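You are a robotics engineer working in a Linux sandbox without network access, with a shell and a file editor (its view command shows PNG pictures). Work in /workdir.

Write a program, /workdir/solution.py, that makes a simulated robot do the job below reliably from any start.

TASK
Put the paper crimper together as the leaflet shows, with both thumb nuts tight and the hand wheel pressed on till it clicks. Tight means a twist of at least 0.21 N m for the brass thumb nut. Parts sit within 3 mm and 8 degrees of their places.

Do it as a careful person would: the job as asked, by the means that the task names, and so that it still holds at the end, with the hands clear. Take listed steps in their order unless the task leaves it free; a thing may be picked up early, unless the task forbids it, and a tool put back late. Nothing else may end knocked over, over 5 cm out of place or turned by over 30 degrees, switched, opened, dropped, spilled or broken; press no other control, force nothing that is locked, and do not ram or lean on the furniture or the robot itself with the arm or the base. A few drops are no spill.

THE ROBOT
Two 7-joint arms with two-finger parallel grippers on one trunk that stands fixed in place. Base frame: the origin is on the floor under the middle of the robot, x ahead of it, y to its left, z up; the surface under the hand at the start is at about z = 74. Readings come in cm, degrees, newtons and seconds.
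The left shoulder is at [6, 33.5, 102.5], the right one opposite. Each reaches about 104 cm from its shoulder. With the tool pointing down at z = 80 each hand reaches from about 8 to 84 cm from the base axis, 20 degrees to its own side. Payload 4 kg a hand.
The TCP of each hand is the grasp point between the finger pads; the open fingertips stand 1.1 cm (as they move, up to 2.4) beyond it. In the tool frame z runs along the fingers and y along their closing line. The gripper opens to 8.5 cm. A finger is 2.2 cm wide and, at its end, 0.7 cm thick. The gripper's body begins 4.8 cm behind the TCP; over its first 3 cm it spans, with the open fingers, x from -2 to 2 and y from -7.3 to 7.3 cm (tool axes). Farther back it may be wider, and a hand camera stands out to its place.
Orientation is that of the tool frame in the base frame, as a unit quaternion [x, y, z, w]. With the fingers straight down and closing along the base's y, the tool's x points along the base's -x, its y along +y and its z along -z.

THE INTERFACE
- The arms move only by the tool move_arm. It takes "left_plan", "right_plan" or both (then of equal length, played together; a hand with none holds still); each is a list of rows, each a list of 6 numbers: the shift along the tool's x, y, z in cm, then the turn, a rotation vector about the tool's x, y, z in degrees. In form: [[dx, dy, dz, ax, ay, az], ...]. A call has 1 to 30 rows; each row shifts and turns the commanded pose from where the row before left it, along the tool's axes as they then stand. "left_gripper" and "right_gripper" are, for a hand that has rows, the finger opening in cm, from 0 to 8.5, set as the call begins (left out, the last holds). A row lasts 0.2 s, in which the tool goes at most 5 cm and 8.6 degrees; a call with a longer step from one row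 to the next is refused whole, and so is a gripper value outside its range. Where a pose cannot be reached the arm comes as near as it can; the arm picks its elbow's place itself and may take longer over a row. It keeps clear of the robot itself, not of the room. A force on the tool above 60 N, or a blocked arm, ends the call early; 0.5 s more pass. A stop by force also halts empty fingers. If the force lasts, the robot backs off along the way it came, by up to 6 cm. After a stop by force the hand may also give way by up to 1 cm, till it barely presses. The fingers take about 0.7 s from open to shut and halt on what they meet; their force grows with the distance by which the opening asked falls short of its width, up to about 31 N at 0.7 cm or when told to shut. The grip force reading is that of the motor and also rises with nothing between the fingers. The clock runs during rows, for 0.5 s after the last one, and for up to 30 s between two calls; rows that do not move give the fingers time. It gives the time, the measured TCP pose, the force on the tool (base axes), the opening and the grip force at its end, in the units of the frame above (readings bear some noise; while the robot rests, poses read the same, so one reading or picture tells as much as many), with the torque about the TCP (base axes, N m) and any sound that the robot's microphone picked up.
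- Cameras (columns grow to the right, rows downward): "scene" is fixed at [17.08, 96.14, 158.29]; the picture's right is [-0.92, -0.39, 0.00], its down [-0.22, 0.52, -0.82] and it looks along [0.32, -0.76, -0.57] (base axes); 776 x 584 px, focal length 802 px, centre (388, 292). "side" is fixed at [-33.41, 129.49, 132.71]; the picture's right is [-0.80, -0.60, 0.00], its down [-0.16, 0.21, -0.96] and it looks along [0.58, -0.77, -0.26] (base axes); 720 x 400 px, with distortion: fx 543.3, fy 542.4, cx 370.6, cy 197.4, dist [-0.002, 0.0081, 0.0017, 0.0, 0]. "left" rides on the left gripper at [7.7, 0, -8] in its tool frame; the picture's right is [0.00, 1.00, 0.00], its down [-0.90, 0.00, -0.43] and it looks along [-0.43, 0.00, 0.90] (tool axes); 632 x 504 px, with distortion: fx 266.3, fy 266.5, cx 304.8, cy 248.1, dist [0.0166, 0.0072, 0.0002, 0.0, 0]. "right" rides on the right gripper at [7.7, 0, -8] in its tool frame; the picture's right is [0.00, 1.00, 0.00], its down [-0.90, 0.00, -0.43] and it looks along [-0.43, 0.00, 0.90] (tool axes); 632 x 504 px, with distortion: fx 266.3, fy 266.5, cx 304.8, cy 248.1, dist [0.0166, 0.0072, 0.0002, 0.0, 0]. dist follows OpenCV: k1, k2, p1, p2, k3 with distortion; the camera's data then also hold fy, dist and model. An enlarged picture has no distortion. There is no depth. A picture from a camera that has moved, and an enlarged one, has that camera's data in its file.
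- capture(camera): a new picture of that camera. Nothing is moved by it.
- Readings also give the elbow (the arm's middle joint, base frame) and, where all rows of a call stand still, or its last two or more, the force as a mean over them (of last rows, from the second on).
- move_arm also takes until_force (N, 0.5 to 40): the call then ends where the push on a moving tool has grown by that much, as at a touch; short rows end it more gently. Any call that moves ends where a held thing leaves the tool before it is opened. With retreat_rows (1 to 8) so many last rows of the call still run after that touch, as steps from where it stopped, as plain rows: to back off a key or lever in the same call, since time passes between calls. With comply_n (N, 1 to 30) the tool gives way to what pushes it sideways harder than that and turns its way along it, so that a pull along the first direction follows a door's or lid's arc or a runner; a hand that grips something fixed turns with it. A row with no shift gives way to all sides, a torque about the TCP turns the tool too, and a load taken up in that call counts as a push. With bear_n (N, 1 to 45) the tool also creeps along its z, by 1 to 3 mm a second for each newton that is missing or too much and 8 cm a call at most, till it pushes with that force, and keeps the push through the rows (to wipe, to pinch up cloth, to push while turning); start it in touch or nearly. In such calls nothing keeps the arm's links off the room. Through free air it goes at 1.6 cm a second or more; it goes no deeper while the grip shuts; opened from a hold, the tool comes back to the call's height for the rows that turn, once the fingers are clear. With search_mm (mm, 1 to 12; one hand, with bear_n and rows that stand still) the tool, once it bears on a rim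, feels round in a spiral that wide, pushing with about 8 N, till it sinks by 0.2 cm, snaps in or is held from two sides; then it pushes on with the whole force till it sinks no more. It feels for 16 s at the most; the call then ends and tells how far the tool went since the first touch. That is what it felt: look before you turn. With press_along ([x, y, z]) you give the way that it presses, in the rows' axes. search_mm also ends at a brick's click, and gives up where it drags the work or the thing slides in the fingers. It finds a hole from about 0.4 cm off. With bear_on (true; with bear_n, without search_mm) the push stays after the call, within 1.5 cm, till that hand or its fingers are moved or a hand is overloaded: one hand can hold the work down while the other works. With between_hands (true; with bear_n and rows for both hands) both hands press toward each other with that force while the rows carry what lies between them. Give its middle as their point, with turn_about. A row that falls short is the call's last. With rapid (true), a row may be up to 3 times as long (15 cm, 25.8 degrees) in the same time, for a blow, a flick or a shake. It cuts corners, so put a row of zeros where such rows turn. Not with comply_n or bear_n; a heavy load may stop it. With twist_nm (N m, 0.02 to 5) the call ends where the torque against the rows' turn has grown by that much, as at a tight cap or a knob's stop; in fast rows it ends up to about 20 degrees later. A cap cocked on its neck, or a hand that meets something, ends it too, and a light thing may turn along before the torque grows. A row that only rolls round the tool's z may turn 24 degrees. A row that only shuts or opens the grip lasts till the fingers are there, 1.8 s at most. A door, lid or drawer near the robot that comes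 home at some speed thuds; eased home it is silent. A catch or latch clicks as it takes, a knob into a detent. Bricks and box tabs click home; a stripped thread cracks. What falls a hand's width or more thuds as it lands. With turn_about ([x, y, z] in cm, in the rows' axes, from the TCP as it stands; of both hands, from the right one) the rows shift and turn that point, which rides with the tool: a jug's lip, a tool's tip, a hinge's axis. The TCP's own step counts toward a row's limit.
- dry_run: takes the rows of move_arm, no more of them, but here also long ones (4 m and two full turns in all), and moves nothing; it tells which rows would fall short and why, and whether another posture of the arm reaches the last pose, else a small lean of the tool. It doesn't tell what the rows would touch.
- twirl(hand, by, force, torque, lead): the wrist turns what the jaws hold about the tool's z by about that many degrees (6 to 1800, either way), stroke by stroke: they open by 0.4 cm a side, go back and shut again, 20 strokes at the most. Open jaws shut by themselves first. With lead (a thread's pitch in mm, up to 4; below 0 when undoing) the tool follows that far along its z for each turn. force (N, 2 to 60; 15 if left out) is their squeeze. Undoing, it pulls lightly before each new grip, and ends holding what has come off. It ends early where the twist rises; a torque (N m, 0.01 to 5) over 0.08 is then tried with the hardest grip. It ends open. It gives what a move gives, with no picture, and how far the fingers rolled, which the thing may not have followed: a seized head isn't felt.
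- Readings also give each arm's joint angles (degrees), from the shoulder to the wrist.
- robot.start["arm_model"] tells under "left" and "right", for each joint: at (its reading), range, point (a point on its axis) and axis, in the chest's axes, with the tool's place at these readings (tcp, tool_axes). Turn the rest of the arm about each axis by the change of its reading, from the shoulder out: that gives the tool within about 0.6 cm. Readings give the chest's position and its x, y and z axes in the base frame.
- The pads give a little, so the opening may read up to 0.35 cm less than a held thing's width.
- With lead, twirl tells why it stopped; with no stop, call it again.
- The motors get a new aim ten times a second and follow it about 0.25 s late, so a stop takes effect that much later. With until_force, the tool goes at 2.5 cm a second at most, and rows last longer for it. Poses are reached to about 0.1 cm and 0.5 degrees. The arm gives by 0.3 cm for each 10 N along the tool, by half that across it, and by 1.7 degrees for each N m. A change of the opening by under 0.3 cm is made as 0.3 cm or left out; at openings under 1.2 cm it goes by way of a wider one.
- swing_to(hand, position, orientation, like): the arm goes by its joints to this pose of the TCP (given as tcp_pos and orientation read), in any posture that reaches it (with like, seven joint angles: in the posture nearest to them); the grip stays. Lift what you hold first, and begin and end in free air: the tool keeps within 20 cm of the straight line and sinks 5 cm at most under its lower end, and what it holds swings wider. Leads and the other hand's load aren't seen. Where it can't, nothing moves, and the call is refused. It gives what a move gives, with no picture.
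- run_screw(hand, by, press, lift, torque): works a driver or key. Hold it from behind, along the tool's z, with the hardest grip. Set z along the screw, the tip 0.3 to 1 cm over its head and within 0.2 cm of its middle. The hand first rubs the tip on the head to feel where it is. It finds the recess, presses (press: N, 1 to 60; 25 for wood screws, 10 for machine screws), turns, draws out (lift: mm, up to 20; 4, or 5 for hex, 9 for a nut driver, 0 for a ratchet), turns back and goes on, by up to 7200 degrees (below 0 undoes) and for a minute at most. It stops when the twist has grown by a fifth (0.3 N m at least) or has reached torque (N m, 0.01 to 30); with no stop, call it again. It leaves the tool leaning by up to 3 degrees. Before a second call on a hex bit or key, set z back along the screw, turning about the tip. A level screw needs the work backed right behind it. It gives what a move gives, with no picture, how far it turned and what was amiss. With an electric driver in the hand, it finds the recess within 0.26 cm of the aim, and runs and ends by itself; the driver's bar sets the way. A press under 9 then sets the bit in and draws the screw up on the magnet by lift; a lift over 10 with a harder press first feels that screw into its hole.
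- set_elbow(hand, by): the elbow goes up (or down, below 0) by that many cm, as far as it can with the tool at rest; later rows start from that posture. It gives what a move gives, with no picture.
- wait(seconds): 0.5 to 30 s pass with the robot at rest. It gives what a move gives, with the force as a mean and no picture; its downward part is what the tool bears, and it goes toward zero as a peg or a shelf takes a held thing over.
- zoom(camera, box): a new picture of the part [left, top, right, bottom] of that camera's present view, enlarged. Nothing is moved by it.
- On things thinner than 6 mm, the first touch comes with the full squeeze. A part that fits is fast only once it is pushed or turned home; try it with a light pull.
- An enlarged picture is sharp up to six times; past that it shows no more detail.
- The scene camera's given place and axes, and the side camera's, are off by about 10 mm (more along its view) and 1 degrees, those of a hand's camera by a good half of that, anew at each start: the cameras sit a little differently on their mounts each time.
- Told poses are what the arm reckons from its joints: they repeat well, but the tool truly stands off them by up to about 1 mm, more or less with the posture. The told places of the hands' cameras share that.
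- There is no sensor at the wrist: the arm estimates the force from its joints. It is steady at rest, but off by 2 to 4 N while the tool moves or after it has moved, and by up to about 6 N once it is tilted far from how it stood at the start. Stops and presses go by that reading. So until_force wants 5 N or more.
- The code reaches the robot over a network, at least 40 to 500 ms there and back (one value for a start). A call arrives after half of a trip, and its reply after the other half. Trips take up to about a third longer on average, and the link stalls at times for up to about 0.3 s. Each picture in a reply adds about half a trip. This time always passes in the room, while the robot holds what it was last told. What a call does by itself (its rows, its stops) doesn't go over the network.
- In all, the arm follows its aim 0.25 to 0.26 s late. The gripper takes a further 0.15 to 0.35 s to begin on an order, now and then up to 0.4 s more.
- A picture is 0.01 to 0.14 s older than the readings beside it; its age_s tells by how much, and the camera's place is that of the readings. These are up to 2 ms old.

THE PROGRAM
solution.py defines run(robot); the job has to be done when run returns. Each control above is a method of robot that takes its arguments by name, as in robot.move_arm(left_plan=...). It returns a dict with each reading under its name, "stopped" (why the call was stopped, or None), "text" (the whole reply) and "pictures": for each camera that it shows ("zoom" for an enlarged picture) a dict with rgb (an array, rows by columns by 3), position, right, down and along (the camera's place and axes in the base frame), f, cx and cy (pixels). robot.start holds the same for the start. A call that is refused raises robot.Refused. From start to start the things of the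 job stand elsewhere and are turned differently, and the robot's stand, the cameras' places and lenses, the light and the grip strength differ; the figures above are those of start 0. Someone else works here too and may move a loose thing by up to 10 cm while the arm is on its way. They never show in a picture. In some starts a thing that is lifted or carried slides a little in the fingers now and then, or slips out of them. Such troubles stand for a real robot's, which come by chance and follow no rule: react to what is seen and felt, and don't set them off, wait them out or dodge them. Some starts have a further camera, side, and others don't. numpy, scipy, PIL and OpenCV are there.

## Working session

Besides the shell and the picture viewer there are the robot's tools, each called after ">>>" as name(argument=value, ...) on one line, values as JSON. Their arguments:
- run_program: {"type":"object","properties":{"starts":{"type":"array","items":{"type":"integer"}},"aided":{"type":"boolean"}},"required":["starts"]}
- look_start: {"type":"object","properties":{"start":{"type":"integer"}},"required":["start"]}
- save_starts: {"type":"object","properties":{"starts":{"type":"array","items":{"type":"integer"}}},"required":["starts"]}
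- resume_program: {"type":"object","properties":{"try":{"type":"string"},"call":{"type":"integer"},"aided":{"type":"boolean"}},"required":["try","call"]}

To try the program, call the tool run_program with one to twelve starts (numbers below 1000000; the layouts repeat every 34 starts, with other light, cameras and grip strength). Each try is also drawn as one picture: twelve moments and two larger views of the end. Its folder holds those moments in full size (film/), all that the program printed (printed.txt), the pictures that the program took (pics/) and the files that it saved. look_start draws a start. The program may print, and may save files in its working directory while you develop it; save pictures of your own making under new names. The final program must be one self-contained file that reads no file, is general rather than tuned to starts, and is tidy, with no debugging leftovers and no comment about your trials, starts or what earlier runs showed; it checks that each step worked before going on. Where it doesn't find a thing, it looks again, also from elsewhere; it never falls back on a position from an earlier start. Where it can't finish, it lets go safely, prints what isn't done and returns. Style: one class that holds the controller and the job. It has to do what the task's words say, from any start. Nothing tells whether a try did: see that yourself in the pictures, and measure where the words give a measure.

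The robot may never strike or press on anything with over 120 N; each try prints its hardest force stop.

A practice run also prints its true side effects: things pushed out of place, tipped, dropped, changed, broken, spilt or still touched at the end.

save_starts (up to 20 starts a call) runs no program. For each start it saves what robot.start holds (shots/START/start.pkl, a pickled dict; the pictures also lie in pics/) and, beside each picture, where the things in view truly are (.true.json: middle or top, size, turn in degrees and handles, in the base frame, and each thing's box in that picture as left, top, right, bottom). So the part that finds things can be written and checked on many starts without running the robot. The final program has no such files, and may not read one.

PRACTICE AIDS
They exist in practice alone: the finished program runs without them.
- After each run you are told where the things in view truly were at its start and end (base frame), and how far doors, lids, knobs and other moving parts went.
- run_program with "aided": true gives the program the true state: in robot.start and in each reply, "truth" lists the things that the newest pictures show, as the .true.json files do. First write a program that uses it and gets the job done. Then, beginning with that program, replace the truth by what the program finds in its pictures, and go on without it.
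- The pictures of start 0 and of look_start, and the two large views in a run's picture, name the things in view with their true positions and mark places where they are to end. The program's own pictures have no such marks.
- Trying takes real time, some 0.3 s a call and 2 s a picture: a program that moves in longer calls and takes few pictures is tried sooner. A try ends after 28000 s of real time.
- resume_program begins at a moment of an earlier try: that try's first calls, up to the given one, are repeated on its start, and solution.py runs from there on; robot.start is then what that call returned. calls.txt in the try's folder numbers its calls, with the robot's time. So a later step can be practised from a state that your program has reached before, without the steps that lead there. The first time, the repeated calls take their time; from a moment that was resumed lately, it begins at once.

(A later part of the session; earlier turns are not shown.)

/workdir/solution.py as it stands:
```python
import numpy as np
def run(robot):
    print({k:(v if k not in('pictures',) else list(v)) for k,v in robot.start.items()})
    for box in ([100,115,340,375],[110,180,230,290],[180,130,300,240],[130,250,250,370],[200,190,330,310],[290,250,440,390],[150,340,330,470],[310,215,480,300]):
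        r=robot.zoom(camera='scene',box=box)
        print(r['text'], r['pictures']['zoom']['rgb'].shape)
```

View /workdir/runs/002_start0/pics/001_zoom.png

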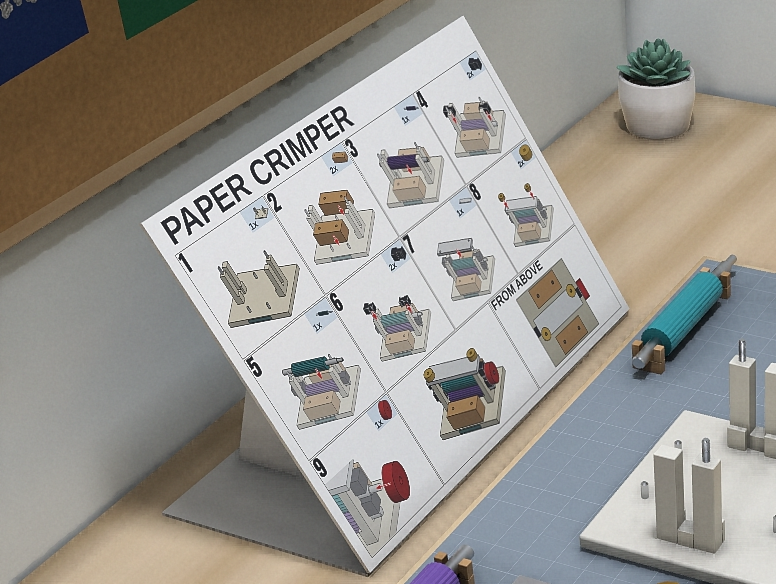

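View /workdir/runs/002_start0/pics/006_zoom.png

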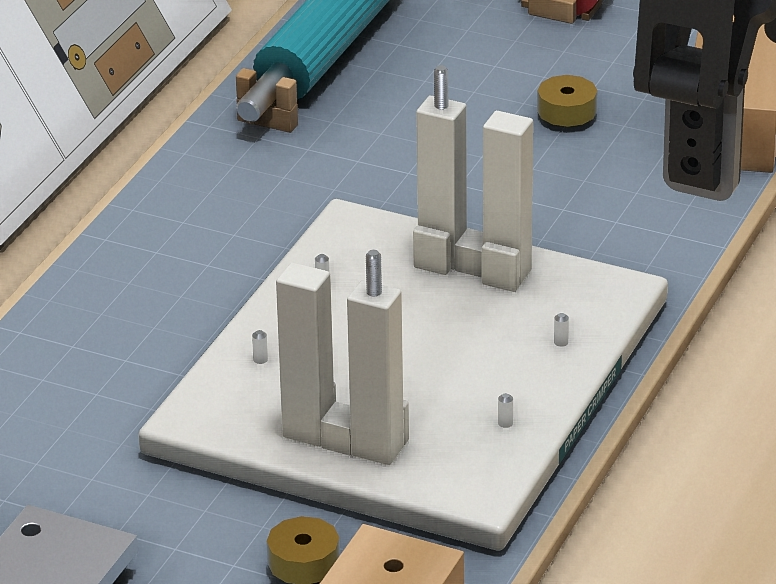

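View /workdir/runs/002_start0/pics/007_zoom.png

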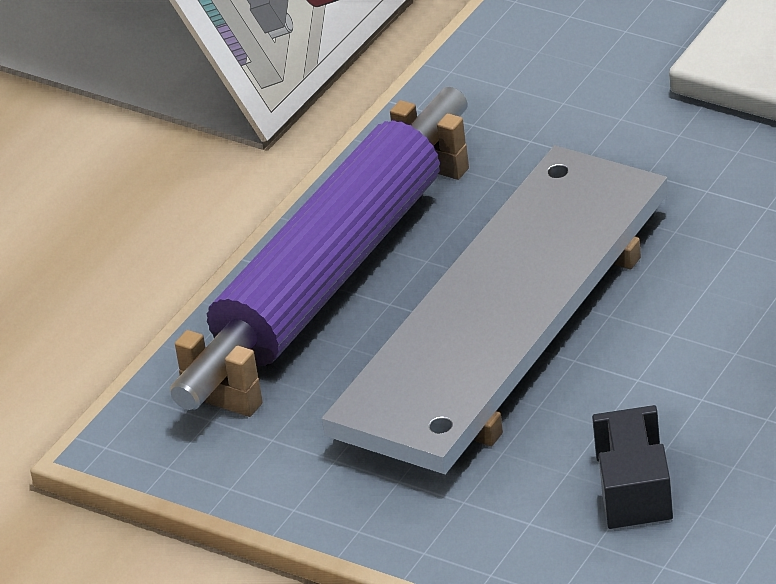

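View /workdir/runs/002_start0/film.png

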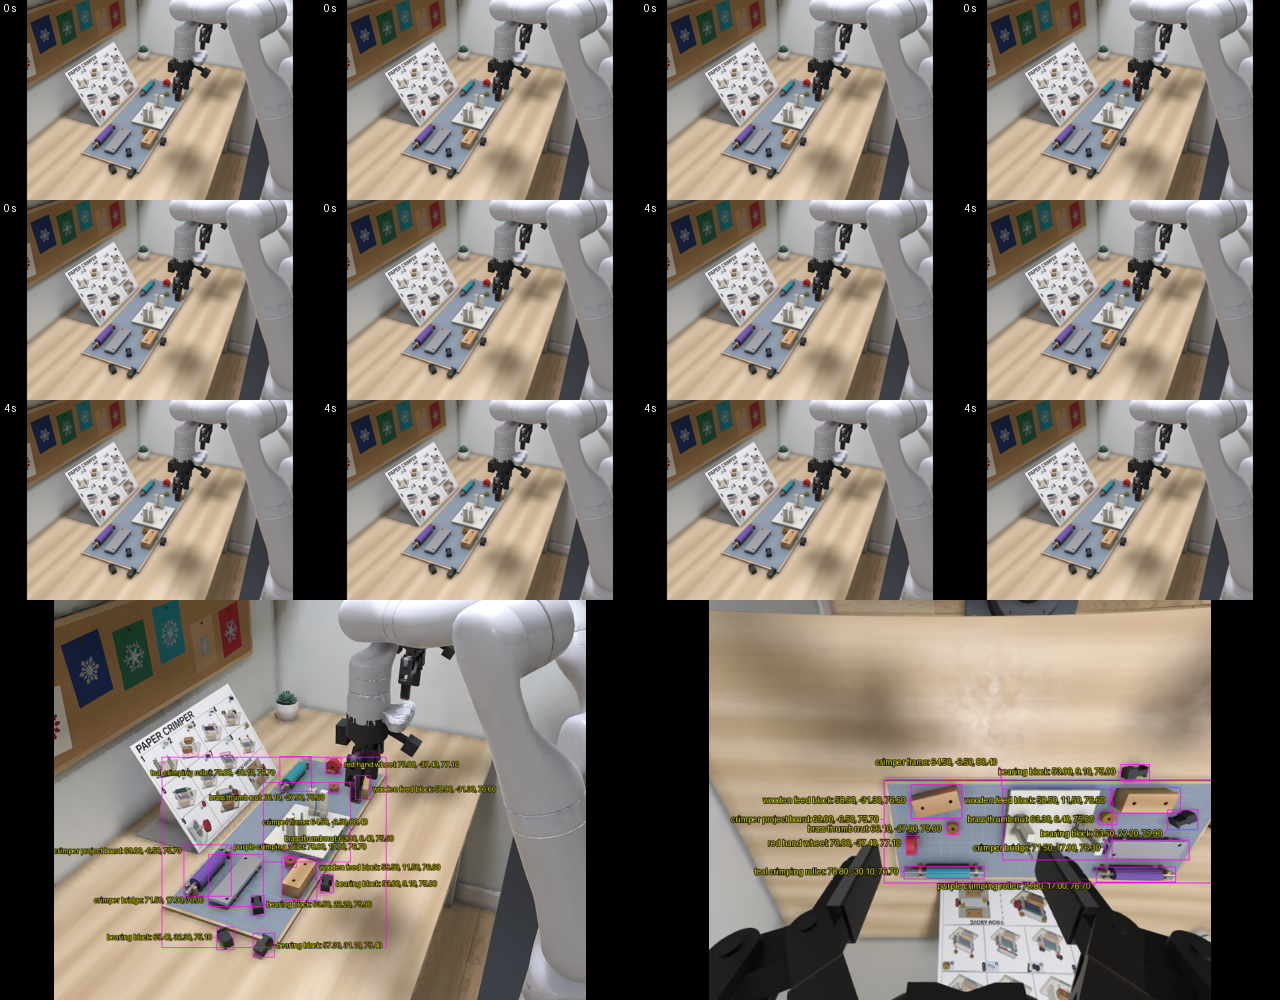

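```bash
cd /workdir; cat shots/0/pics/000_scene.true.json | head -c 1500; echo; ls shots/1 shots/1/pics; python3 - <<'E'
import json,glob,pickle
for s in range(20):
    seen={}
    for f in glob.glob(f'shots/{s}/pics/*.true.json'):
        d=json.load(open(f))
        L=d if isinstance(d,list) else d.get('things',d)
        for t in L:
            seen[(t['name'],tuple(t['centre']))]=t
    st=pickle.load(open(f'shots/{s}/start.pkl','rb'))
    print('==',s,st['left_tcp_pos'],st['right_tcp_pos'],st['chest position'],list(st['pictures']))
    for k in sorted(seen):
        t=seen[k]; print('   ',t['name'],t['centre'],t['size'],t['yaw'],t['tilt'],t['foot_top_z'])
E
```

```text
{"time_s": 0.0, "things": [{"name": "wooden feed block", "centre": [58.5, 11.5, 76.6], "size": [9.6, 4.2, 3.4], "yaw": -90.0, "tilt": 0, "foot_top_z": [74.9, 78.3], "box": [332, 376, 383, 438]}, {"name": "wooden feed block", "centre": [58.9, -31.3, 76.6], "size": [9.6, 4.2, 3.4], "yaw": 105.0, "tilt": 0, "foot_top_z": [74.9, 78.3], "box": [439, 256, 461, 291]}, {"name": "purple crimping roller", "centre": [78.8, 17.0, 76.7], "size": [3.0, 3.0, 18.0], "yaw": -4.0, "tilt": 90, "foot_top_z": [75.2, 78.2], "box": [189, 357, 258, 432]}, {"name": "teal crimping roller", "centre": [78.8, -30.1, 76.7], "size": [3.0, 3.0, 20.2], "yaw": 0.0, "tilt": 90, "foot_top_z": [75.2, 78.2], "box": [329, 228, 375, 279]}, {"name": "bearing block", "centre": [57.3, 31.1, 75.4], "size": [3.7, 2.2, 1.9], "yaw": 81.0, "tilt": 17, "foot_top_z": [74.0, 76.9], "box": [290, 486, 321, 521]}, {"name": "bearing block", "centre": [65.4, 32.3, 75.1], "size": [3.7, 2.2, 1.9], "yaw": 147.0, "tilt": 90, "foot_top_z": [74.0, 76.2], "box": [237, 477, 262, 510]}, {"name": "bearing block", "centre": [53.0, 9.1, 75.0], "size": [3.7, 2.2, 1.9],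 "yaw": -80.0, "tilt": 0, "foot_top_z": [74.0, 75.9], "box": [388, 400, 407, 427]}, {"name": "bearing block", "centre": [63.5, 22.2, 75.9], "size": [3.7, 2.2, 1.9], "yaw": 126.0, "tilt": 0, "foot_top_z": [74.9, 76.8], "box": [287, 431, 306, 460]}, {"name": "crimper bridge", "centre": [71.5, 17.0, 76.3], "size": [16.0, 4.8, 0.8], "yaw": -90.0, "tilt": 0, "foot_top_z": [75.9, 76.7]
shots/1:
pics
start.pkl

shots/1/pics:
000_left.json
000_left.png
000_left.true.json
000_right.json
000_right.png
000_right.true.json
000_scene.json
000_scene.png
000_scene.true.json
000_side.json
000_side.png
000_side.true.json
== 0 [44.34, 12.18, 104.94] [46.76, -27.7, 108.92] [0.01, 0.0, 102.49] ['scene', 'right', 'left', 'side']
    bearing block [53.0, 9.1, 75.0] [3.7, 2.2, 1.9] -80.0 0 [74.0, 75.9]
    bearing block [57.3, 31.1, 75.4] [3.7, 2.2, 1.9] 81.0 17 [74.0, 76.9]
    bearing block [63.5, 22.2, 75.9] [3.7, 2.2, 1.9] 126.0 0 [74.9, 76.8]
    bearing block [65.4, 32.3, 75.1] [3.7, 2.2, 1.9] 147.0 90 [74.0, 76.2]
    brass thumb nut [63.3, 6.4, 75.6] [2.8, 2.8, 1.5] -2.0 0 [74.9, 76.4]
    brass thumb nut [66.1, -27.9, 75.6] [2.8, 2.8, 1.5] -127.0 0 [74.9, 76.4]
    crimper bridge [71.5, 17.0, 76.3] [16.0, 4.8, 0.8] -90.0 0 [75.9, 76.7]
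    crimper frame [64.5, -6.5, 80.4] [18.6, 16.0, 11.0] -90.0 0 [74.9, 85.9]
    crimper project board [69.0, -6.5, 75.7] [72.0, 28.0, 3.4] -90.0 0 [74.0, 77.4]
    purple crimping roller [78.8, 17.0, 76.7] [3.0, 3.0, 18.0] -4.0 90 [75.2, 78.2]
    red hand wheel [70.0, -37.4, 77.1] [4.4, 4.4, 1.8] 0.0 90 [74.7, 79.5]
    teal crimping roller [78.8, -30.1, 76.7] [3.0, 3.0, 20.2] 0.0 90 [75.2, 78.2]
    wooden feed block [58.5, 11.5, 76.6] [9.6, 4.2, 3.4] -90.0 0 [74.9, 78.3]
    wooden feed block [58.9, -31.3, 76.6] [9.6, 4.2, 3.4] 105.0 0 [74.9, 78.3]
== 1 [43.88, 13.75, 105.67] [48.31, -24.94, 101.78] [0.02, 0.01, 102.48] ['scene', 'right', 'left', 'side']
    bearing block [62.2, 25.1, 75.9] [3.7, 2.2, 1.9] 165.0 0 [74.9, 76.8]
    bearing block [64.0, 15.8, 75.9] [3.7, 2.2, 1.9] -122.0 0 [74.9, 76.8]
    bearing block [69.3, 24.0, 75.9] [3.7, 2.2, 1.9] 71.0 0 [74.9, 76.8]
    bearing block [73.4, 31.5, 75.1] [3.7, 2.2, 1.9] 171.0 90 [74.0, 76.2]
    brass thumb nut [72.0, -20.1, 75.6] [2.8, 2.8, 1.5] 8.0 0 [74.9, 76.4]
    brass thumb nut [77.5, -42.4, 75.6] [2.8, 2.8, 1.5] 148.0 0 [74.9, 76.4]
    crimper bridge [76.5, 17.0, 76.3] [16.0, 4.8, 0.8] -90.0 0 [75.9, 76.7]
    crimper frame [69.5, -6.5, 80.4] [18.6, 16.0, 11.0] -90.0 0 [74.9, 85.9]
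    crimper project board [74.0, -6.5, 75.7] [72.0, 28.0, 3.4] -90.0 0 [74.0, 77.4]
    purple crimping roller [83.8, 17.0, 76.7] [3.0, 3.0, 18.0] -1.0 90 [75.2, 78.2]
    red hand wheel [75.0, -37.4, 77.1] [4.4, 4.4, 1.8] 0.0 90 [74.7, 79.5]
    teal crimping roller [83.8, -30.1, 76.7] [3.0, 3.0, 20.2] 4.0 90 [75.2, 78.2]
    wooden feed block [57.8, 12.8, 76.2] [9.6, 4.2, 3.4] -96.0 15 [74.0, 78.4]
    wooden feed block [60.5, -30.0, 76.6] [9.6, 4.2, 3.4] 95.0 0 [74.9, 78.3]
== 2 [49.87, 37.71, 103.36] [52.23, -15.05, 101.64] [-0.0, -0.01, 102.47] ['scene', 'right', 'left', 'side']
    bearing block [47.8, 30.2, 75.0] [3.7, 2.2, 1.9] -13.0 0 [74.0, 75.9]
    bearing block [52.6, 37.2, 75.9] [3.7, 2.2, 1.9] -56.0 0 [74.9, 76.8]
    bearing block [58.0, 45.3, 75.6] [3.7, 2.2, 1.9] -125.0 21 [74.0, 77.3]
    bearing block [59.8, 22.3, 75.9] [3.7, 2.2, 1.9] -90.0 0 [74.9, 76.8]
    brass thumb nut [48.2, 0.9, 74.7] [2.8, 2.8, 1.5] 149.0 0 [74.0, 75.5]
    brass thumb nut [50.7, -5.3, 75.6] [2.8, 2.8, 1.5] -168.0 0 [74.9, 76.4]
    crimper bridge [66.5, 32.0, 76.3] [16.0, 4.8, 0.8] -90.0 0 [75.9, 76.7]
    crimper frame [59.5, 8.5, 80.4] [18.6, 16.0, 11.0] -90.0 0 [74.9, 85.9]
    crimper project board [64.0, 8.5, 75.7] [72.0, 28.0, 3.4] -90.0 0 [74.0, 77.4]
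    purple crimping roller [73.8, 32.0, 76.7] [3.0, 3.0, 18.0] -4.0 90 [75.2, 78.2]
    red hand wheel [65.0, -22.4, 77.1] [4.4, 4.4, 1.8] 0.0 90 [74.7, 79.5]
    teal crimping roller [73.8, -15.1, 76.7] [3.0, 3.0, 20.2] 0.0 90 [75.2, 78.2]
    wooden feed block [51.4, -15.9, 76.6] [9.6, 4.2, 3.4] -17.0 0 [74.9, 78.3]
    wooden feed block [53.5, 26.5, 76.6] [9.6, 4.2, 3.4] -90.0 0 [74.9, 78.3]
== 3 [51.03, 36.3, 101.68] [45.53, -6.53, 106.96] [0.01, 0.01, 102.48] ['scene', 'right', 'left', 'side']
    bearing block [50.1, 36.1, 75.9] [3.7, 2.2, 1.9] -90.0 0 [74.9, 76.8]
    bearing block [51.6, 46.4, 75.0] [3.7, 2.2, 1.9] -159.0 0 [74.0, 75.9]
    bearing block [58.1, 36.4, 75.9] [3.7, 2.2, 1.9] 139.0 0 [74.9, 76.8]
    bearing block [72.9, 46.5, 75.3] [3.7, 2.2, 1.9] -144.0 29 [74.0, 76.7]
    brass thumb nut [54.0, -7.4, 75.6] [2.8, 2.8, 1.5] -79.0 0 [74.9, 76.4]
    brass thumb nut [70.0, -29.2, 74.7] [2.8, 2.8, 1.5] 162.0 0 [74.0, 75.5]
    crimper bridge [66.5, 32.0, 76.3] [16.0, 4.8, 0.8] -90.0 0 [75.9, 76.7]
    crimper frame [59.5, 8.5, 80.4] [18.6, 16.0, 11.0] -90.0 0 [74.9, 85.9]
    crimper project board [64.0, 8.5, 75.7] [72.0, 28.0, 3.4] -90.0 0 [74.0, 77.4]
    purple crimping roller [73.8, 32.0, 76.7] [3.0, 3.0, 18.0] -3.0 90 [75.2, 78.2]
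    red hand wheel [65.0, -22.4, 77.1] [4.4, 4.4, 1.8] 0.0 90 [74.7, 79.5]
    teal crimping roller [73.8, -15.1, 76.7] [3.0, 3.0, 20.2] 1.0 90 [75.2, 78.2]
    wooden feed block [50.3, 28.0, 76.6] [9.6, 4.2, 3.4] 83.0 0 [74.9, 78.3]
    wooden feed block [53.6, -21.8, 76.6] [9.6, 4.2, 3.4] -133.0 0 [74.9, 78.3]
== 4 [50.6, 19.88, 102.32] [44.41, -11.93, 109.95] [0.01, -0.02, 102.49] ['scene', 'right', 'left', 'side']
    bearing block [60.2, 20.5, 75.9] [3.7, 2.2, 1.9] -73.0 0 [74.9, 76.8]
    bearing block [69.4, 41.5, 75.1] [3.7, 2.2, 1.9] 11.0 90 [74.0, 76.2]
    bearing block [70.1, 27.8, 75.9] [3.7, 2.2, 1.9] -49.0 0 [74.9, 76.8]
    bearing block [75.6, 40.5, 75.6] [3.7, 2.2, 1.9] 95.0 22 [74.0, 77.1]
    brass thumb nut [64.5, -27.5, 75.6] [2.8, 2.8, 1.5] 45.0 0 [74.9, 76.4]
    brass thumb nut [69.5, -28.5, 75.6] [2.8, 2.8, 1.5] 104.0 0 [74.9, 76.4]
    crimper bridge [76.5, 27.0, 76.3] [16.0, 4.8, 0.8] -90.0 0 [75.9, 76.7]
    crimper frame [69.5, 3.5, 80.4] [18.6, 16.0, 11.0] -90.0 0 [74.9, 85.9]
    crimper project board [74.0, 3.5, 75.7] [72.0, 28.0, 3.4] -90.0 0 [74.0, 77.4]
    purple crimping roller [83.8, 27.0, 76.7] [3.0, 3.0, 18.0] -2.0 90 [75.2, 78.2]
    red hand wheel [75.0, -27.4, 77.1] [4.4, 4.4, 1.8] 0.0 90 [74.7, 79.5]
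    teal crimping roller [83.8, -20.1, 76.7] [3.0, 3.0, 20.2] 3.0 90 [75.2, 78.2]
    wooden feed block [58.4, -17.5, 76.4] [9.6, 4.2, 3.4] -146.0 8 [74.0, 78.8]
    wooden feed block [59.1, 27.3, 76.5] [9.6, 4.2, 3.4] 179.0 9 [74.0, 78.9]
== 5 [44.39, 11.88, 103.58] [51.82, -35.26, 101.11] [0.01, 0.01, 102.49] ['scene', 'right', 'left', 'side']
    bearing block [57.0, 18.5, 75.9] [3.7, 2.2, 1.9] -94.0 0 [74.9, 76.8]
    bearing block [59.4, 7.6, 75.9] [3.7, 2.2, 1.9] -70.0 0 [74.9, 76.8]
    bearing block [63.1, 32.1, 75.1] [3.7, 2.2, 1.9] 170.0 90 [74.0, 76.2]
    bearing block [67.7, 30.1, 75.7] [3.7, 2.2, 1.9] 93.0 29 [74.0, 77.4]
    brass thumb nut [48.4, -35.8, 74.7] [2.8, 2.8, 1.5] 1.0 0 [74.0, 75.5]
    brass thumb nut [66.5, -32.9, 75.6] [2.8, 2.8, 1.5] -18.0 0 [74.9, 76.4]
    crimper bridge [66.5, 17.0, 76.3] [16.0, 4.8, 0.8] -90.0 0 [75.9, 76.7]
    crimper frame [59.5, -6.5, 80.4] [18.6, 16.0, 11.0] -90.0 0 [74.9, 85.9]
    crimper project board [64.0, -6.5, 75.7] [72.0, 28.0, 3.4] -90.0 0 [74.0, 77.4]
    purple crimping roller [73.8, 17.0, 76.7] [3.0, 3.0, 18.0] -4.0 90 [75.2, 78.2]
    red hand wheel [65.0, -37.4, 77.1] [4.4, 4.4, 1.8] 0.0 90 [74.7, 79.5]
    teal crimping roller [73.8, -30.1, 76.7] [3.0, 3.0, 20.2] 1.0 90 [75.2, 78.2]
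    wooden feed block [49.7, 8.3, 76.6] [9.6, 4.2, 3.4] -161.0 10 [74.0, 79.1]
    wooden feed block [50.4, -24.2, 76.6] [9.6, 4.2, 3.4] 28.0 0 [74.9, 78.3]
== 6 [41.31, 20.19, 110.04] [49.61, -22.43, 100.98] [-0.0, 0.0, 102.47] ['scene', 'right', 'left', 'side']
    bearing block [52.9, 10.8, 75.0] [3.7, 2.2, 1.9] 2.0 0 [74.0, 75.9]
    bearing block [57.3, 36.8, 75.0] [3.7, 2.2, 1.9] -131.0 0 [74.0, 75.9]
    bearing block [63.9, 12.7, 75.9] [3.7, 2.2, 1.9] -105.0 0 [74.9, 76.8]
    bearing block [64.8, 20.7, 75.9] [3.7, 2.2, 1.9] 90.0 0 [74.9, 76.8]
    brass thumb nut [53.0, -16.9, 74.7] [2.8, 2.8, 1.5] 24.0 0 [74.0, 75.5]
    brass thumb nut [59.9, -18.8, 75.6] [2.8, 2.8, 1.5] -153.0 0 [74.9, 76.4]
    crimper bridge [71.5, 22.0, 76.3] [16.0, 4.8, 0.8] -90.0 0 [75.9, 76.7]
    crimper frame [64.5, -1.5, 80.4] [18.6, 16.0, 11.0] -90.0 0 [74.9, 85.9]
    crimper project board [69.0, -1.5, 75.7] [72.0, 28.0, 3.4] -90.0 0 [74.0, 77.4]
    purple crimping roller [78.8, 22.0, 76.7] [3.0, 3.0, 18.0] -3.0 90 [75.2, 78.2]
    red hand wheel [70.0, -32.4, 77.1] [4.4, 4.4, 1.8] 0.0 90 [74.7, 79.5]
    teal crimping roller [78.8, -25.1, 76.7] [3.0, 3.0, 20.2] 2.0 90 [75.2, 78.2]
    wooden feed block [57.1, 22.2, 76.6] [9.6, 4.2, 3.4] -4.0 0 [74.9, 78.3]
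    wooden feed block [62.2, -34.3, 76.6] [9.6, 4.2, 3.4] 77.0 0 [74.9, 78.3]
== 7 [43.68, 14.37, 106.9] [46.66, -27.9, 107.38] [0.01, 0.01, 102.48] ['scene', 'right', 'left', 'side']
    bearing block [56.1, 27.2, 75.9] [3.7, 2.2, 1.9] -25.0 0 [74.9, 76.8]
    bearing block [63.1, 28.8, 75.9] [3.7, 2.2, 1.9] -28.0 0 [74.9, 76.8]
    bearing block [63.3, 20.0, 75.9] [3.7, 2.2, 1.9] -105.0 0 [74.9, 76.8]
    bearing block [71.4, 32.2, 75.0] [3.7, 2.2, 1.9] 176.0 0 [74.0, 75.9]
    brass thumb nut [66.8, -20.3, 75.6] [2.8, 2.8, 1.5] -49.0 0 [74.9, 76.4]
    brass thumb nut [73.8, -30.6, 75.6] [2.8, 2.8, 1.5] -93.0 0 [74.9, 76.4]
    crimper bridge [71.5, 17.0, 76.3] [16.0, 4.8, 0.8] -90.0 0 [75.9, 76.7]
    crimper frame [64.5, -6.5, 80.4] [18.6, 16.0, 11.0] -90.0 0 [74.9, 85.9]
    purple crimping roller [78.8, 17.0, 76.7] [3.0, 3.0, 18.0] -5.0 90 [75.2, 78.2]
    red hand wheel [70.0, -37.4, 77.1] [4.4, 4.4, 1.8] 0.0 90 [74.7, 79.5]
    teal crimping roller [78.8, -30.1, 76.7] [3.0, 3.0, 20.2] 1.0 90 [75.2, 78.2]
    wooden feed block [53.8, -33.2, 76.4] [9.6, 4.2, 3.4] 141.0 9 [74.0, 78.9]
    wooden feed block [61.0, 14.4, 76.6] [9.6, 4.2, 3.4] 180.0 0 [74.9, 78.3]
== 8 [50.59, 19.81, 102.89] [49.0, -23.61, 105.45] [-0.01, 0.0, 102.49] ['scene', 'right', 'left', 'side']
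    bearing block [48.7, 11.4, 75.4] [3.7, 2.2, 1.9] -110.0 16 [74.0, 76.8]
    bearing block [52.6, 29.0, 75.9] [3.7, 2.2, 1.9] -97.0 0 [74.9, 76.8]
    bearing block [55.6, -15.9, 75.9] [3.7, 2.2, 1.9] 100.0 0 [74.9, 76.8]
    bearing block [59.4, 22.2, 75.9] [3.7, 2.2, 1.9] -140.0 0 [74.9, 76.8]
    brass thumb nut [53.1, -25.9, 75.6] [2.8, 2.8, 1.5] 12.0 0 [74.9, 76.4]
    brass thumb nut [60.8, -20.3, 75.6] [2.8, 2.8, 1.5] 32.0 0 [74.9, 76.4]
    crimper bridge [66.5, 22.0, 76.3] [16.0, 4.8, 0.8] -90.0 0 [75.9, 76.7]
    crimper frame [59.5, -1.5, 80.4] [18.6, 16.0, 11.0] -90.0 0 [74.9, 85.9]
    crimper project board [64.0, -1.5, 75.7] [72.0, 28.0, 3.4] -90.0 0 [74.0, 77.4]
    purple crimping roller [73.8, 22.0, 76.7] [3.0, 3.0, 18.0] -1.0 90 [75.2, 78.2]
    red hand wheel [65.0, -32.4, 77.1] [4.4, 4.4, 1.8] 0.0 90 [74.7, 79.5]
    teal crimping roller [73.8, -25.1, 76.7] [3.0, 3.0, 20.2] 4.0 90 [75.2, 78.2]
    wooden feed block [49.6, 19.5, 76.6] [9.6, 4.2, 3.4] 161.0 10 [74.0, 79.1]
    wooden feed block [53.6, -32.8, 76.6] [9.6, 4.2, 3.4] 25.0 0 [74.9, 78.3]
== 9 [51.75, 35.35, 100.68] [51.68, -16.69, 99.74] [0.01, -0.01, 102.48] ['scene', 'right', 'left', 'side']
    bearing block [61.3, 37.4, 75.9] [3.7, 2.2, 1.9] -21.0 0 [74.9, 76.8]
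    bearing block [67.2, 16.7, 75.9] [3.7, 2.2, 1.9] 41.0 0 [74.9, 76.8]
    bearing block [67.5, 37.9, 75.9] [3.7, 2.2, 1.9] -147.0 0 [74.9, 76.8]
    bearing block [69.8, 25.7, 75.9] [3.7, 2.2, 1.9] 90.0 0 [74.9, 76.8]
    brass thumb nut [58.3, 17.8, 74.7] [2.8, 2.8, 1.5] 73.0 0 [74.0, 75.5]
    brass thumb nut [61.4, -25.5, 75.6] [2.8, 2.8, 1.5] -173.0 0 [74.9, 76.4]
    crimper bridge [76.5, 27.0, 76.3] [16.0, 4.8, 0.8] -90.0 0 [75.9, 76.7]
    crimper frame [69.5, 3.5, 80.4] [18.6, 16.0, 11.0] -90.0 0 [74.9, 85.9]
    crimper project board [74.0, 3.5, 75.7] [72.0, 28.0, 3.4] -90.0 0 [74.0, 77.4]
    purple crimping roller [83.8, 27.0, 76.7] [3.0, 3.0, 18.0] -5.0 90 [75.2, 78.2]
    red hand wheel [75.0, -27.4, 77.1] [4.4, 4.4, 1.8] 0.0 90 [74.7, 79.5]
    teal crimping roller [83.8, -20.1, 76.7] [3.0, 3.0, 20.2] 0.0 90 [75.2, 78.2]
    wooden feed block [57.8, 26.4, 76.3] [9.6, 4.2, 3.4] -123.0 8 [74.0, 78.6]
    wooden feed block [62.0, -14.0, 76.6] [9.6, 4.2, 3.4] -144.0 0 [74.9, 78.3]
== 10 [48.0, 25.4, 106.18] [44.17, -12.89, 107.66] [-0.0, 0.01, 102.47] ['scene', 'right', 'left', 'side']
    bearing block [53.9, 38.4, 75.5] [3.7, 2.2, 1.9] -178.0 21 [74.0, 77.1]
    bearing block [62.1, 26.6, 75.9] [3.7, 2.2, 1.9] -178.0 0 [74.9, 76.8]
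    bearing block [63.2, 18.2, 75.9] [3.7, 2.2, 1.9] -23.0 0 [74.9, 76.8]
    bearing block [66.9, 38.3, 75.9] [3.7, 2.2, 1.9] -77.0 0 [74.9, 76.8]
    brass thumb nut [53.3, 7.9, 74.7] [2.8, 2.8, 1.5] 70.0 0 [74.0, 75.5]
    brass thumb nut [56.7, -27.3, 75.6] [2.8, 2.8, 1.5] -175.0 0 [74.9, 76.4]
    crimper bridge [71.5, 27.0, 76.3] [16.0, 4.8, 0.8] -90.0 0 [75.9, 76.7]
    crimper frame [64.5, 3.5, 80.4] [18.6, 16.0, 11.0] -90.0 0 [74.9, 85.9]
    crimper project board [69.0, 3.5, 75.7] [72.0, 28.0, 3.4] -90.0 0 [74.0, 77.4]
    purple crimping roller [78.8, 27.0, 76.7] [3.0, 3.0, 18.0] -4.0 90 [75.2, 78.2]
    red hand wheel [70.0, -27.4, 77.1] [4.4, 4.4, 1.8] 0.0 90 [74.7, 79.5]
    teal crimping roller [78.8, -20.1, 76.7] [3.0, 3.0, 20.2] 1.0 90 [75.2, 78.2]
    wooden feed block [52.8, 23.8, 76.3] [9.6, 4.2, 3.4] 53.0 8 [74.0, 78.6]
    wooden feed block [55.5, -14.0, 76.6] [9.6, 4.2, 3.4] 149.0 0 [74.9, 78.3]
== 11 [48.3, 24.94, 107.82] [52.53, -14.14, 102.92] [-0.02, 0.01, 102.48] ['scene', 'right', 'left', 'side']
    bearing block [48.5, 45.2, 75.0] [3.7, 2.2, 1.9] 70.0 0 [74.0, 75.9]
    bearing block [57.3, 37.4, 75.9] [3.7, 2.2, 1.9] -46.0 0 [74.9, 76.8]
    bearing block [57.8, 29.2, 75.9] [3.7, 2.2, 1.9] 121.0 0 [74.9, 76.8]
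    bearing block [68.9, 43.4, 75.9] [3.7, 2.2, 1.9] 49.0 0 [74.9, 76.8]
    brass thumb nut [55.7, -26.6, 75.6] [2.8, 2.8, 1.5] -21.0 0 [74.9, 76.4]
    brass thumb nut [59.0, -18.2, 75.6] [2.8, 2.8, 1.5] -113.0 0 [74.9, 76.4]
    crimper bridge [66.5, 32.0, 76.3] [16.0, 4.8, 0.8] -90.0 0 [75.9, 76.7]
    crimper frame [59.5, 8.5, 80.4] [18.6, 16.0, 11.0] -90.0 0 [74.9, 85.9]
    crimper project board [64.0, 8.5, 75.7] [72.0, 28.0, 3.4] -90.0 0 [74.0, 77.4]
    purple crimping roller [73.8, 32.0, 76.7] [3.0, 3.0, 18.0] -2.0 90 [75.2, 78.2]
    red hand wheel [65.0, -22.4, 77.1] [4.4, 4.4, 1.8] 0.0 90 [74.7, 79.5]
    teal crimping roller [73.8, -15.1, 76.7] [3.0, 3.0, 20.2] 3.0 90 [75.2, 78.2]
    wooden feed block [48.0, 27.8, 76.3] [9.6, 4.2, 3.4] 139.0 8 [74.0, 78.7]
    wooden feed block [48.6, -10.3, 76.3] [9.6, 4.2, 3.4] -76.0 12 [74.0, 78.7]
== 12 [41.6, 19.55, 109.09] [42.56, -17.46, 107.88] [-0.01, -0.01, 102.47] ['scene', 'right', 'left', 'side']
    bearing block [42.9, -12.1, 75.0] [3.7, 2.2, 1.9] -10.0 0 [74.0, 75.9]
    bearing block [47.8, 29.9, 75.9] [3.7, 2.2, 1.9] 80.0 0 [74.9, 76.8]
    bearing block [56.0, 27.3, 75.9] [3.7, 2.2, 1.9] 73.0 0 [74.9, 76.8]
    bearing block [74.3, 28.6, 75.5] [3.7, 2.2, 1.9] 34.0 20 [74.0, 77.0]
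    brass thumb nut [49.5, -30.4, 75.6] [2.8, 2.8, 1.5] -166.0 0 [74.9, 76.4]
    brass thumb nut [60.7, -38.8, 74.9] [2.8, 2.8, 1.5] 28.0 15 [73.7, 76.1]
    crimper bridge [61.5, 22.0, 76.3] [16.0, 4.8, 0.8] -90.0 0 [75.9, 76.7]
    crimper frame [54.5, -1.5, 80.4] [18.6, 16.0, 11.0] -90.0 0 [74.9, 85.9]
    crimper project board [59.0, -1.5, 75.7] [72.0, 28.0, 3.4] -90.0 0 [74.0, 77.4]
    purple crimping roller [68.8, 22.0, 76.7] [3.0, 3.0, 18.0] -5.0 90 [75.2, 78.2]
    red hand wheel [60.0, -32.4, 77.1] [4.4, 4.4, 1.8] 0.0 90 [74.7, 79.5]
    teal crimping roller [68.8, -25.1, 76.7] [3.0, 3.0, 20.2] 1.0 90 [75.2, 78.2]
    wooden feed block [49.7, 17.8, 76.6] [9.6, 4.2, 3.4] -99.0 0 [74.9, 78.3]
    wooden feed block [53.7, -18.5, 76.6] [9.6, 4.2, 3.4] -35.0 0 [74.9, 78.3]
== 13 [43.51, 14.76, 108.8] [48.4, -24.72, 99.73] [-0.01, 0.01, 102.48] ['scene', 'right', 'left', 'side']
    bearing block [57.2, 35.3, 75.6] [3.7, 2.2, 1.9] 68.0 23 [74.0, 77.3]
    bearing block [64.0, 17.7, 75.9] [3.7, 2.2, 1.9] 105.0 0 [74.9, 76.8]
    bearing block [64.8, 12.4, 75.9] [3.7, 2.2, 1.9] -90.0 0 [74.9, 76.8]
    bearing block [67.9, 36.7, 75.1] [3.7, 2.2, 1.9] 12.0 90 [74.0, 76.2]
    brass thumb nut [61.5, -30.0, 75.6] [2.8, 2.8, 1.5] -4.0 0 [74.9, 76.4]
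    brass thumb nut [72.4, -24.6, 75.6] [2.8, 2.8, 1.5] 26.0 0 [74.9, 76.4]
    crimper bridge [71.5, 22.0, 76.3] [16.0, 4.8, 0.8] -90.0 0 [75.9, 76.7]
    crimper frame [64.5, -1.5, 80.4] [18.6, 16.0, 11.0] -90.0 0 [74.9, 85.9]
    crimper project board [69.0, -1.5, 75.7] [72.0, 28.0, 3.4] -90.0 0 [74.0, 77.4]
    purple crimping roller [78.8, 22.0, 76.7] [3.0, 3.0, 18.0] -1.0 90 [75.2, 78.2]
    red hand wheel [70.0, -32.4, 77.1] [4.4, 4.4, 1.8] 0.0 90 [74.7, 79.5]
    teal crimping roller [78.8, -25.1, 76.7] [3.0, 3.0, 20.2] 4.0 90 [75.2, 78.2]
    wooden feed block [54.6, 13.7, 76.6] [9.6, 4.2, 3.4] 16.0 10 [74.0, 79.1]
    wooden feed block [56.2, -23.0, 76.6] [9.6, 4.2, 3.4] -166.0 0 [74.9, 78.3]
== 14 [39.39, 66.38, 100.84] [49.79, -21.78, 102.32] [-0.01, -0.01, 102.47] ['scene', 'right', 'left', 'side']
    bearing block [58.9, 30.4, 75.4] [3.7, 2.2, 1.9] 108.0 16 [74.0, 76.8]
    bearing block [68.6, 19.9, 75.9] [3.7, 2.2, 1.9] 163.0 0 [74.9, 76.8]
    bearing block [69.8, 25.7, 75.9] [3.7, 2.2, 1.9] 90.0 0 [74.9, 76.8]
    bearing block [75.8, 38.7, 75.9] [3.7, 2.2, 1.9] 30.0 0 [74.9, 76.8]
    brass thumb nut [61.2, -22.1, 75.6] [2.8, 2.8, 1.5] -96.0 0 [74.9, 76.4]
    brass thumb nut [68.6, -34.3, 74.7] [2.8, 2.8, 1.5] 142.0 0 [74.0, 75.5]
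    crimper bridge [76.5, 27.0, 76.3] [16.0, 4.8, 0.8] -90.0 0 [75.9, 76.7]
    crimper frame [69.5, 3.5, 80.4] [18.6, 16.0, 11.0] -90.0 0 [74.9, 85.9]
    crimper project board [74.0, 3.5, 75.7] [72.0, 28.0, 3.4] -90.0 0 [74.0, 77.4]
    purple crimping roller [83.8, 27.0, 76.7] [3.0, 3.0, 18.0] -5.0 90 [75.2, 78.2]
    red hand wheel [75.0, -27.4, 77.1] [4.4, 4.4, 1.8] 0.0 90 [74.7, 79.5]
    teal crimping roller [83.8, -20.1, 76.7] [3.0, 3.0, 20.2] 0.0 90 [75.2, 78.2]
    wooden feed block [58.8, 20.3, 76.4] [9.6, 4.2, 3.4] 28.0 8 [74.0, 78.9]
    wooden feed block [60.3, -10.0, 76.6] [9.6, 4.2, 3.4] -170.0 0 [74.9, 78.3]
== 15 [47.8, 25.99, 103.4] [51.54, -17.26, 101.07] [0.0, 0.02, 102.49] ['scene', 'right', 'left', 'side']
    bearing block [51.4, 46.9, 75.1] [3.7, 2.2, 1.9] 173.0 90 [74.0, 76.2]
    bearing block [55.0, 37.1, 75.9] [3.7, 2.2, 1.9] -173.0 0 [74.9, 76.8]
    bearing block [58.0, 27.7, 75.9] [3.7, 2.2, 1.9] 65.0 0 [74.9, 76.8]
    bearing block [60.7, 22.5, 75.9] [3.7, 2.2, 1.9] 148.0 0 [74.9, 76.8]
    brass thumb nut [50.8, -20.3, 75.6] [2.8, 2.8, 1.5] 98.0 0 [74.9, 76.4]
    brass thumb nut [56.3, -28.9, 74.7] [2.8, 2.8, 1.5] -17.0 0 [74.0, 75.5]
    crimper bridge [66.5, 32.0, 76.3] [16.0, 4.8, 0.8] -90.0 0 [75.9, 76.7]
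    crimper frame [59.5, 8.5, 80.4] [18.6, 16.0, 11.0] -90.0 0 [74.9, 85.9]
    crimper project board [64.0, 8.5, 75.7] [72.0, 28.0, 3.4] -90.0 0 [74.0, 77.4]
    purple crimping roller [73.8, 32.0, 76.7] [3.0, 3.0, 18.0] -4.0 90 [75.2, 78.2]
    red hand wheel [65.0, -22.4, 77.1] [4.4, 4.4, 1.8] 0.0 90 [74.7, 79.5]
    teal crimping roller [73.8, -15.1, 76.7] [3.0, 3.0, 20.2] 0.0 90 [75.2, 78.2]
    wooden feed block [48.2, -8.5, 76.3] [9.6, 4.2, 3.4] 122.0 9 [74.0, 78.7]
    wooden feed block [49.0, 26.7, 76.4] [9.6, 4.2, 3.4] -122.0 10 [74.0, 78.9]
== 16 [41.1, 20.74, 109.2] [48.93, -23.68, 101.12] [0.0, -0.01, 102.47] ['scene', 'right', 'left', 'side']
    bearing block [47.8, 34.3, 75.3] [3.7, 2.2, 1.9] -41.0 28 [74.0, 76.7]
    bearing block [59.3, 32.5, 75.9] [3.7, 2.2, 1.9] -139.0 0 [74.9, 76.8]
    bearing block [59.8, 25.7, 75.9] [3.7, 2.2, 1.9] 90.0 0 [74.9, 76.8]
    bearing block [62.4, 39.3, 75.9] [3.7, 2.2, 1.9] -154.0 0 [74.9, 76.8]
    brass thumb nut [52.2, -28.5, 75.6] [2.8, 2.8, 1.5] 135.0 0 [74.9, 76.4]
    brass thumb nut [67.5, -31.9, 75.6] [2.8, 2.8, 1.5] 18.0 0 [74.9, 76.4]
    crimper bridge [66.5, 27.0, 76.3] [16.0, 4.8, 0.8] -90.0 0 [75.9, 76.7]
    crimper frame [59.5, 3.5, 80.4] [18.6, 16.0, 11.0] -90.0 0 [74.9, 85.9]
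    crimper project board [64.0, 3.5, 75.7] [72.0, 28.0, 3.4] -90.0 0 [74.0, 77.4]
    purple crimping roller [73.8, 27.0, 76.7] [3.0, 3.0, 18.0] -1.0 90 [75.2, 78.2]
    red hand wheel [65.0, -27.4, 77.1] [4.4, 4.4, 1.8] 0.0 90 [74.7, 79.5]
    teal crimping roller [73.8, -20.1, 76.7] [3.0, 3.0, 20.2] 3.0 90 [75.2, 78.2]
    wooden feed block [49.4, 25.3, 76.5] [9.6, 4.2, 3.4] 144.0 9 [74.0, 79.0]
    wooden feed block [53.3, -17.2, 76.6] [9.6, 4.2, 3.4] -111.0 0 [74.9, 78.3]
== 17 [40.27, 22.26, 110.54] [49.55, -22.13, 100.44] [-0.01, -0.02, 102.48] ['scene', 'right', 'left', 'side']
    bearing block [54.2, 33.9, 75.9] [3.7, 2.2, 1.9] 23.0 0 [74.9, 76.8]
    bearing block [55.4, 39.5, 75.9] [3.7, 2.2, 1.9] -72.0 0 [74.9, 76.8]
    bearing block [65.8, 39.3, 75.9] [3.7, 2.2, 1.9] -126.0 0 [74.9, 76.8]
    bearing block [80.0, 34.4, 75.0] [3.7, 2.2, 1.9] -101.0 0 [74.0, 75.9]
    brass thumb nut [48.1, -15.9, 74.7] [2.8, 2.8, 1.5] -79.0 0 [74.0, 75.5]
    brass thumb nut [54.2, -27.2, 75.6] [2.8, 2.8, 1.5] 128.0 0 [74.9, 76.4]
    crimper bridge [66.5, 27.0, 76.3] [16.0, 4.8, 0.8] -90.0 0 [75.9, 76.7]
    crimper frame [59.5, 3.5, 80.4] [18.6, 16.0, 11.0] -90.0 0 [74.9, 85.9]
    crimper project board [64.0, 3.5, 75.7] [72.0, 28.0, 3.4] -90.0 0 [74.0, 77.4]
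    purple crimping roller [73.8, 27.0, 76.7] [3.0, 3.0, 18.0] -4.0 90 [75.2, 78.2]
    red hand wheel [65.0, -27.4, 77.1] [4.4, 4.4, 1.8] 0.0 90 [74.7, 79.5]
    teal crimping roller [73.8, -20.1, 76.7] [3.0, 3.0, 20.2] 2.0 90 [75.2, 78.2]
    wooden feed block [48.4, 21.9, 76.4] [9.6, 4.2, 3.4] 44.0 8 [74.0, 78.8]
    wooden feed block [63.9, -20.1, 76.6] [9.6, 4.2, 3.4] 91.0 0 [74.9, 78.3]
== 18 [50.84, 19.14, 101.08] [49.97, -21.35, 105.63] [0.0, 0.0, 102.48] ['scene', 'right', 'left', 'side']
    bearing block [47.9, 17.2, 75.3] [3.7, 2.2, 1.9] 46.0 29 [74.0, 76.7]
    bearing block [48.7, 23.9, 75.5] [3.7, 2.2, 1.9] 130.0 18 [74.0, 76.9]
    bearing block [55.0, 27.6, 75.9] [3.7, 2.2, 1.9] -149.0 0 [74.9, 76.8]
    bearing block [56.4, 19.1, 75.9] [3.7, 2.2, 1.9] 123.0 0 [74.9, 76.8]
    brass thumb nut [48.9, -24.5, 74.9] [2.8, 2.8, 1.5] -139.0 20 [73.6, 76.3]
    brass thumb nut [57.5, -24.8, 75.6] [2.8, 2.8, 1.5] -47.0 0 [74.9, 76.4]
    crimper bridge [66.5, 22.0, 76.3] [16.0, 4.8, 0.8] -90.0 0 [75.9, 76.7]
    crimper frame [59.5, -1.5, 80.4] [18.6, 16.0, 11.0] -90.0 0 [74.9, 85.9]
    crimper project board [64.0, -1.5, 75.7] [72.0, 28.0, 3.4] -90.0 0 [74.0, 77.4]
    purple crimping roller [73.8, 22.0, 76.7] [3.0, 3.0, 18.0] -3.0 90 [75.2, 78.2]
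    red hand wheel [65.0, -32.4, 77.1] [4.4, 4.4, 1.8] 0.0 90 [74.7, 79.5]
    teal crimping roller [73.8, -25.1, 76.7] [3.0, 3.0, 20.2] 3.0 90 [75.2, 78.2]
    wooden feed block [49.8, 35.6, 76.3] [9.6, 4.2, 3.4] 176.0 17 [74.0, 78.7]
    wooden feed block [55.5, -36.3, 76.6] [9.6, 4.2, 3.4] 18.0 0 [74.9, 78.3]
== 19 [51.0, 18.67, 101.77] [48.67, -24.17, 101.55] [0.01, 0.01, 102.48] ['scene', 'right', 'left', 'side']
    bearing block [54.6, 23.6, 75.9] [3.7, 2.2, 1.9] 1.0 0 [74.9, 76.8]
    bearing block [57.8, 33.9, 75.9] [3.7, 2.2, 1.9] 172.0 0 [74.9, 76.8]
    bearing block [59.8, 20.7, 75.9] [3.7, 2.2, 1.9] 90.0 0 [74.9, 76.8]
    bearing block [60.2, 11.4, 75.9] [3.7, 2.2, 1.9] 172.0 0 [74.9, 76.8]
    brass thumb nut [58.6, -21.2, 75.6] [2.8, 2.8, 1.5] 102.0 0 [74.9, 76.4]
    brass thumb nut [64.2, -26.0, 75.6] [2.8, 2.8, 1.5] -168.0 0 [74.9, 76.4]
    crimper bridge [66.5, 22.0, 76.3] [16.0, 4.8, 0.8] -90.0 0 [75.9, 76.7]
    crimper frame [59.5, -1.5, 80.4] [18.6, 16.0, 11.0] -90.0 0 [74.9, 85.9]
    crimper project board [64.0, -1.5, 75.7] [72.0, 28.0, 3.4] -90.0 0 [74.0, 77.4]
    purple crimping roller [73.8, 22.0, 76.7] [3.0, 3.0, 18.0] -3.0 90 [75.2, 78.2]
    red hand wheel [65.0, -32.4, 77.1] [4.4, 4.4, 1.8] 0.0 90 [74.7, 79.5]
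    teal crimping roller [73.8, -25.1, 76.7] [3.0, 3.0, 20.2] 2.0 90 [75.2, 78.2]
    wooden feed block [50.6, -25.7, 76.6] [9.6, 4.2, 3.4] 38.0 0 [74.9, 78.3]
    wooden feed block [50.8, 16.8, 76.6] [9.6, 4.2, 3.4] -171.0 0 [74.9, 78.3]
```

```bash
cd /workdir; cat > lib0.py <<'E'
import numpy as np
from scipy.spatial.transform import Rotation as Rot
def Rz(a): return Rot.from_euler('z',a,degrees=True).as_matrix()
def Ry(a): return Rot.from_euler('y',a,degrees=True).as_matrix()
def Rx(a): return Rot.from_euler('x',a,degrees=True).as_matrix()
DOWN=np.diag([-1.,1,-1])
class B:
    def __init__(s,robot):
        s.r=robot; s.last=robot.start
    def pose(s,h):
        return np.array(s.last[h+'_tcp_pos'],float),Rot.from_quat(s.last[h+'_orientation']).as_matrix()
    def rows(s,p0,R0,p,R,step=4.5,turn=8):
        rv=Rot.from_matrix(R0.T@R).as_rotvec()
        n=max(1,int(np.ceil(max(np.linalg.norm(p-p0)/step,np.degrees(np.linalg.norm(rv))/turn))))
        out=[];Rc=R0
        for i in range(n):
            out.append(list(Rc.T@(p-p0)/n)+list(np.degrees(rv)/n)); Rc=Rc@Rot.from_rotvec(rv/n).as_matrix()
        return [[float(x) for x in r] for r in out]
    def go(s,h,p,R,grip=None,step=4.5,turn=8,**k):
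        p=np.array(p,float);p0,R0=s.pose(h)
        rows=s.rows(p0,R0,p,R,step,turn)
        for i in range(0,len(rows),30):
            a={h+'_plan':rows[i:i+30]}
            if grip is not None:a[h+'_gripper']=grip
            s.last=s.r.move_arm(**a,**k)
        p1,R1=s.pose(h)
        print('go',h,p,'err',np.round(p1-p,2),np.round(np.degrees(Rot.from_matrix(R1@R.T).as_rotvec()),2),s.last['stopped'],s.last[h+'_wrist_force'],s.last[h+'_joint angles'],list(s.last['pictures']))
        return s.last
E
cat lib0.py > solution.py; cat >> solution.py <<'E'
def run(robot):
    b=B(robot)
    b.go('left',[45,35,105],DOWN)
    R=Ry(-25)@DOWN
    b.go('right',[70,-6.5,105],R,8.5)
    print(b.last['text'])
    r=robot.capture(camera='right'); print(r['text'], {k:v for k,v in r['pictures']['right'].items() if k!='rgb'})
    for box in ([150,50,480,330],[150,50,320,190],[310,50,480,190],[150,190,320,330],[310,190,480,330]):
        r=robot.zoom(camera='right',box=box)
        print(r['text'], {k:v for k,v in r['pictures']['zoom'].items() if k!='rgb'})
E
```

```text
(no output)
```

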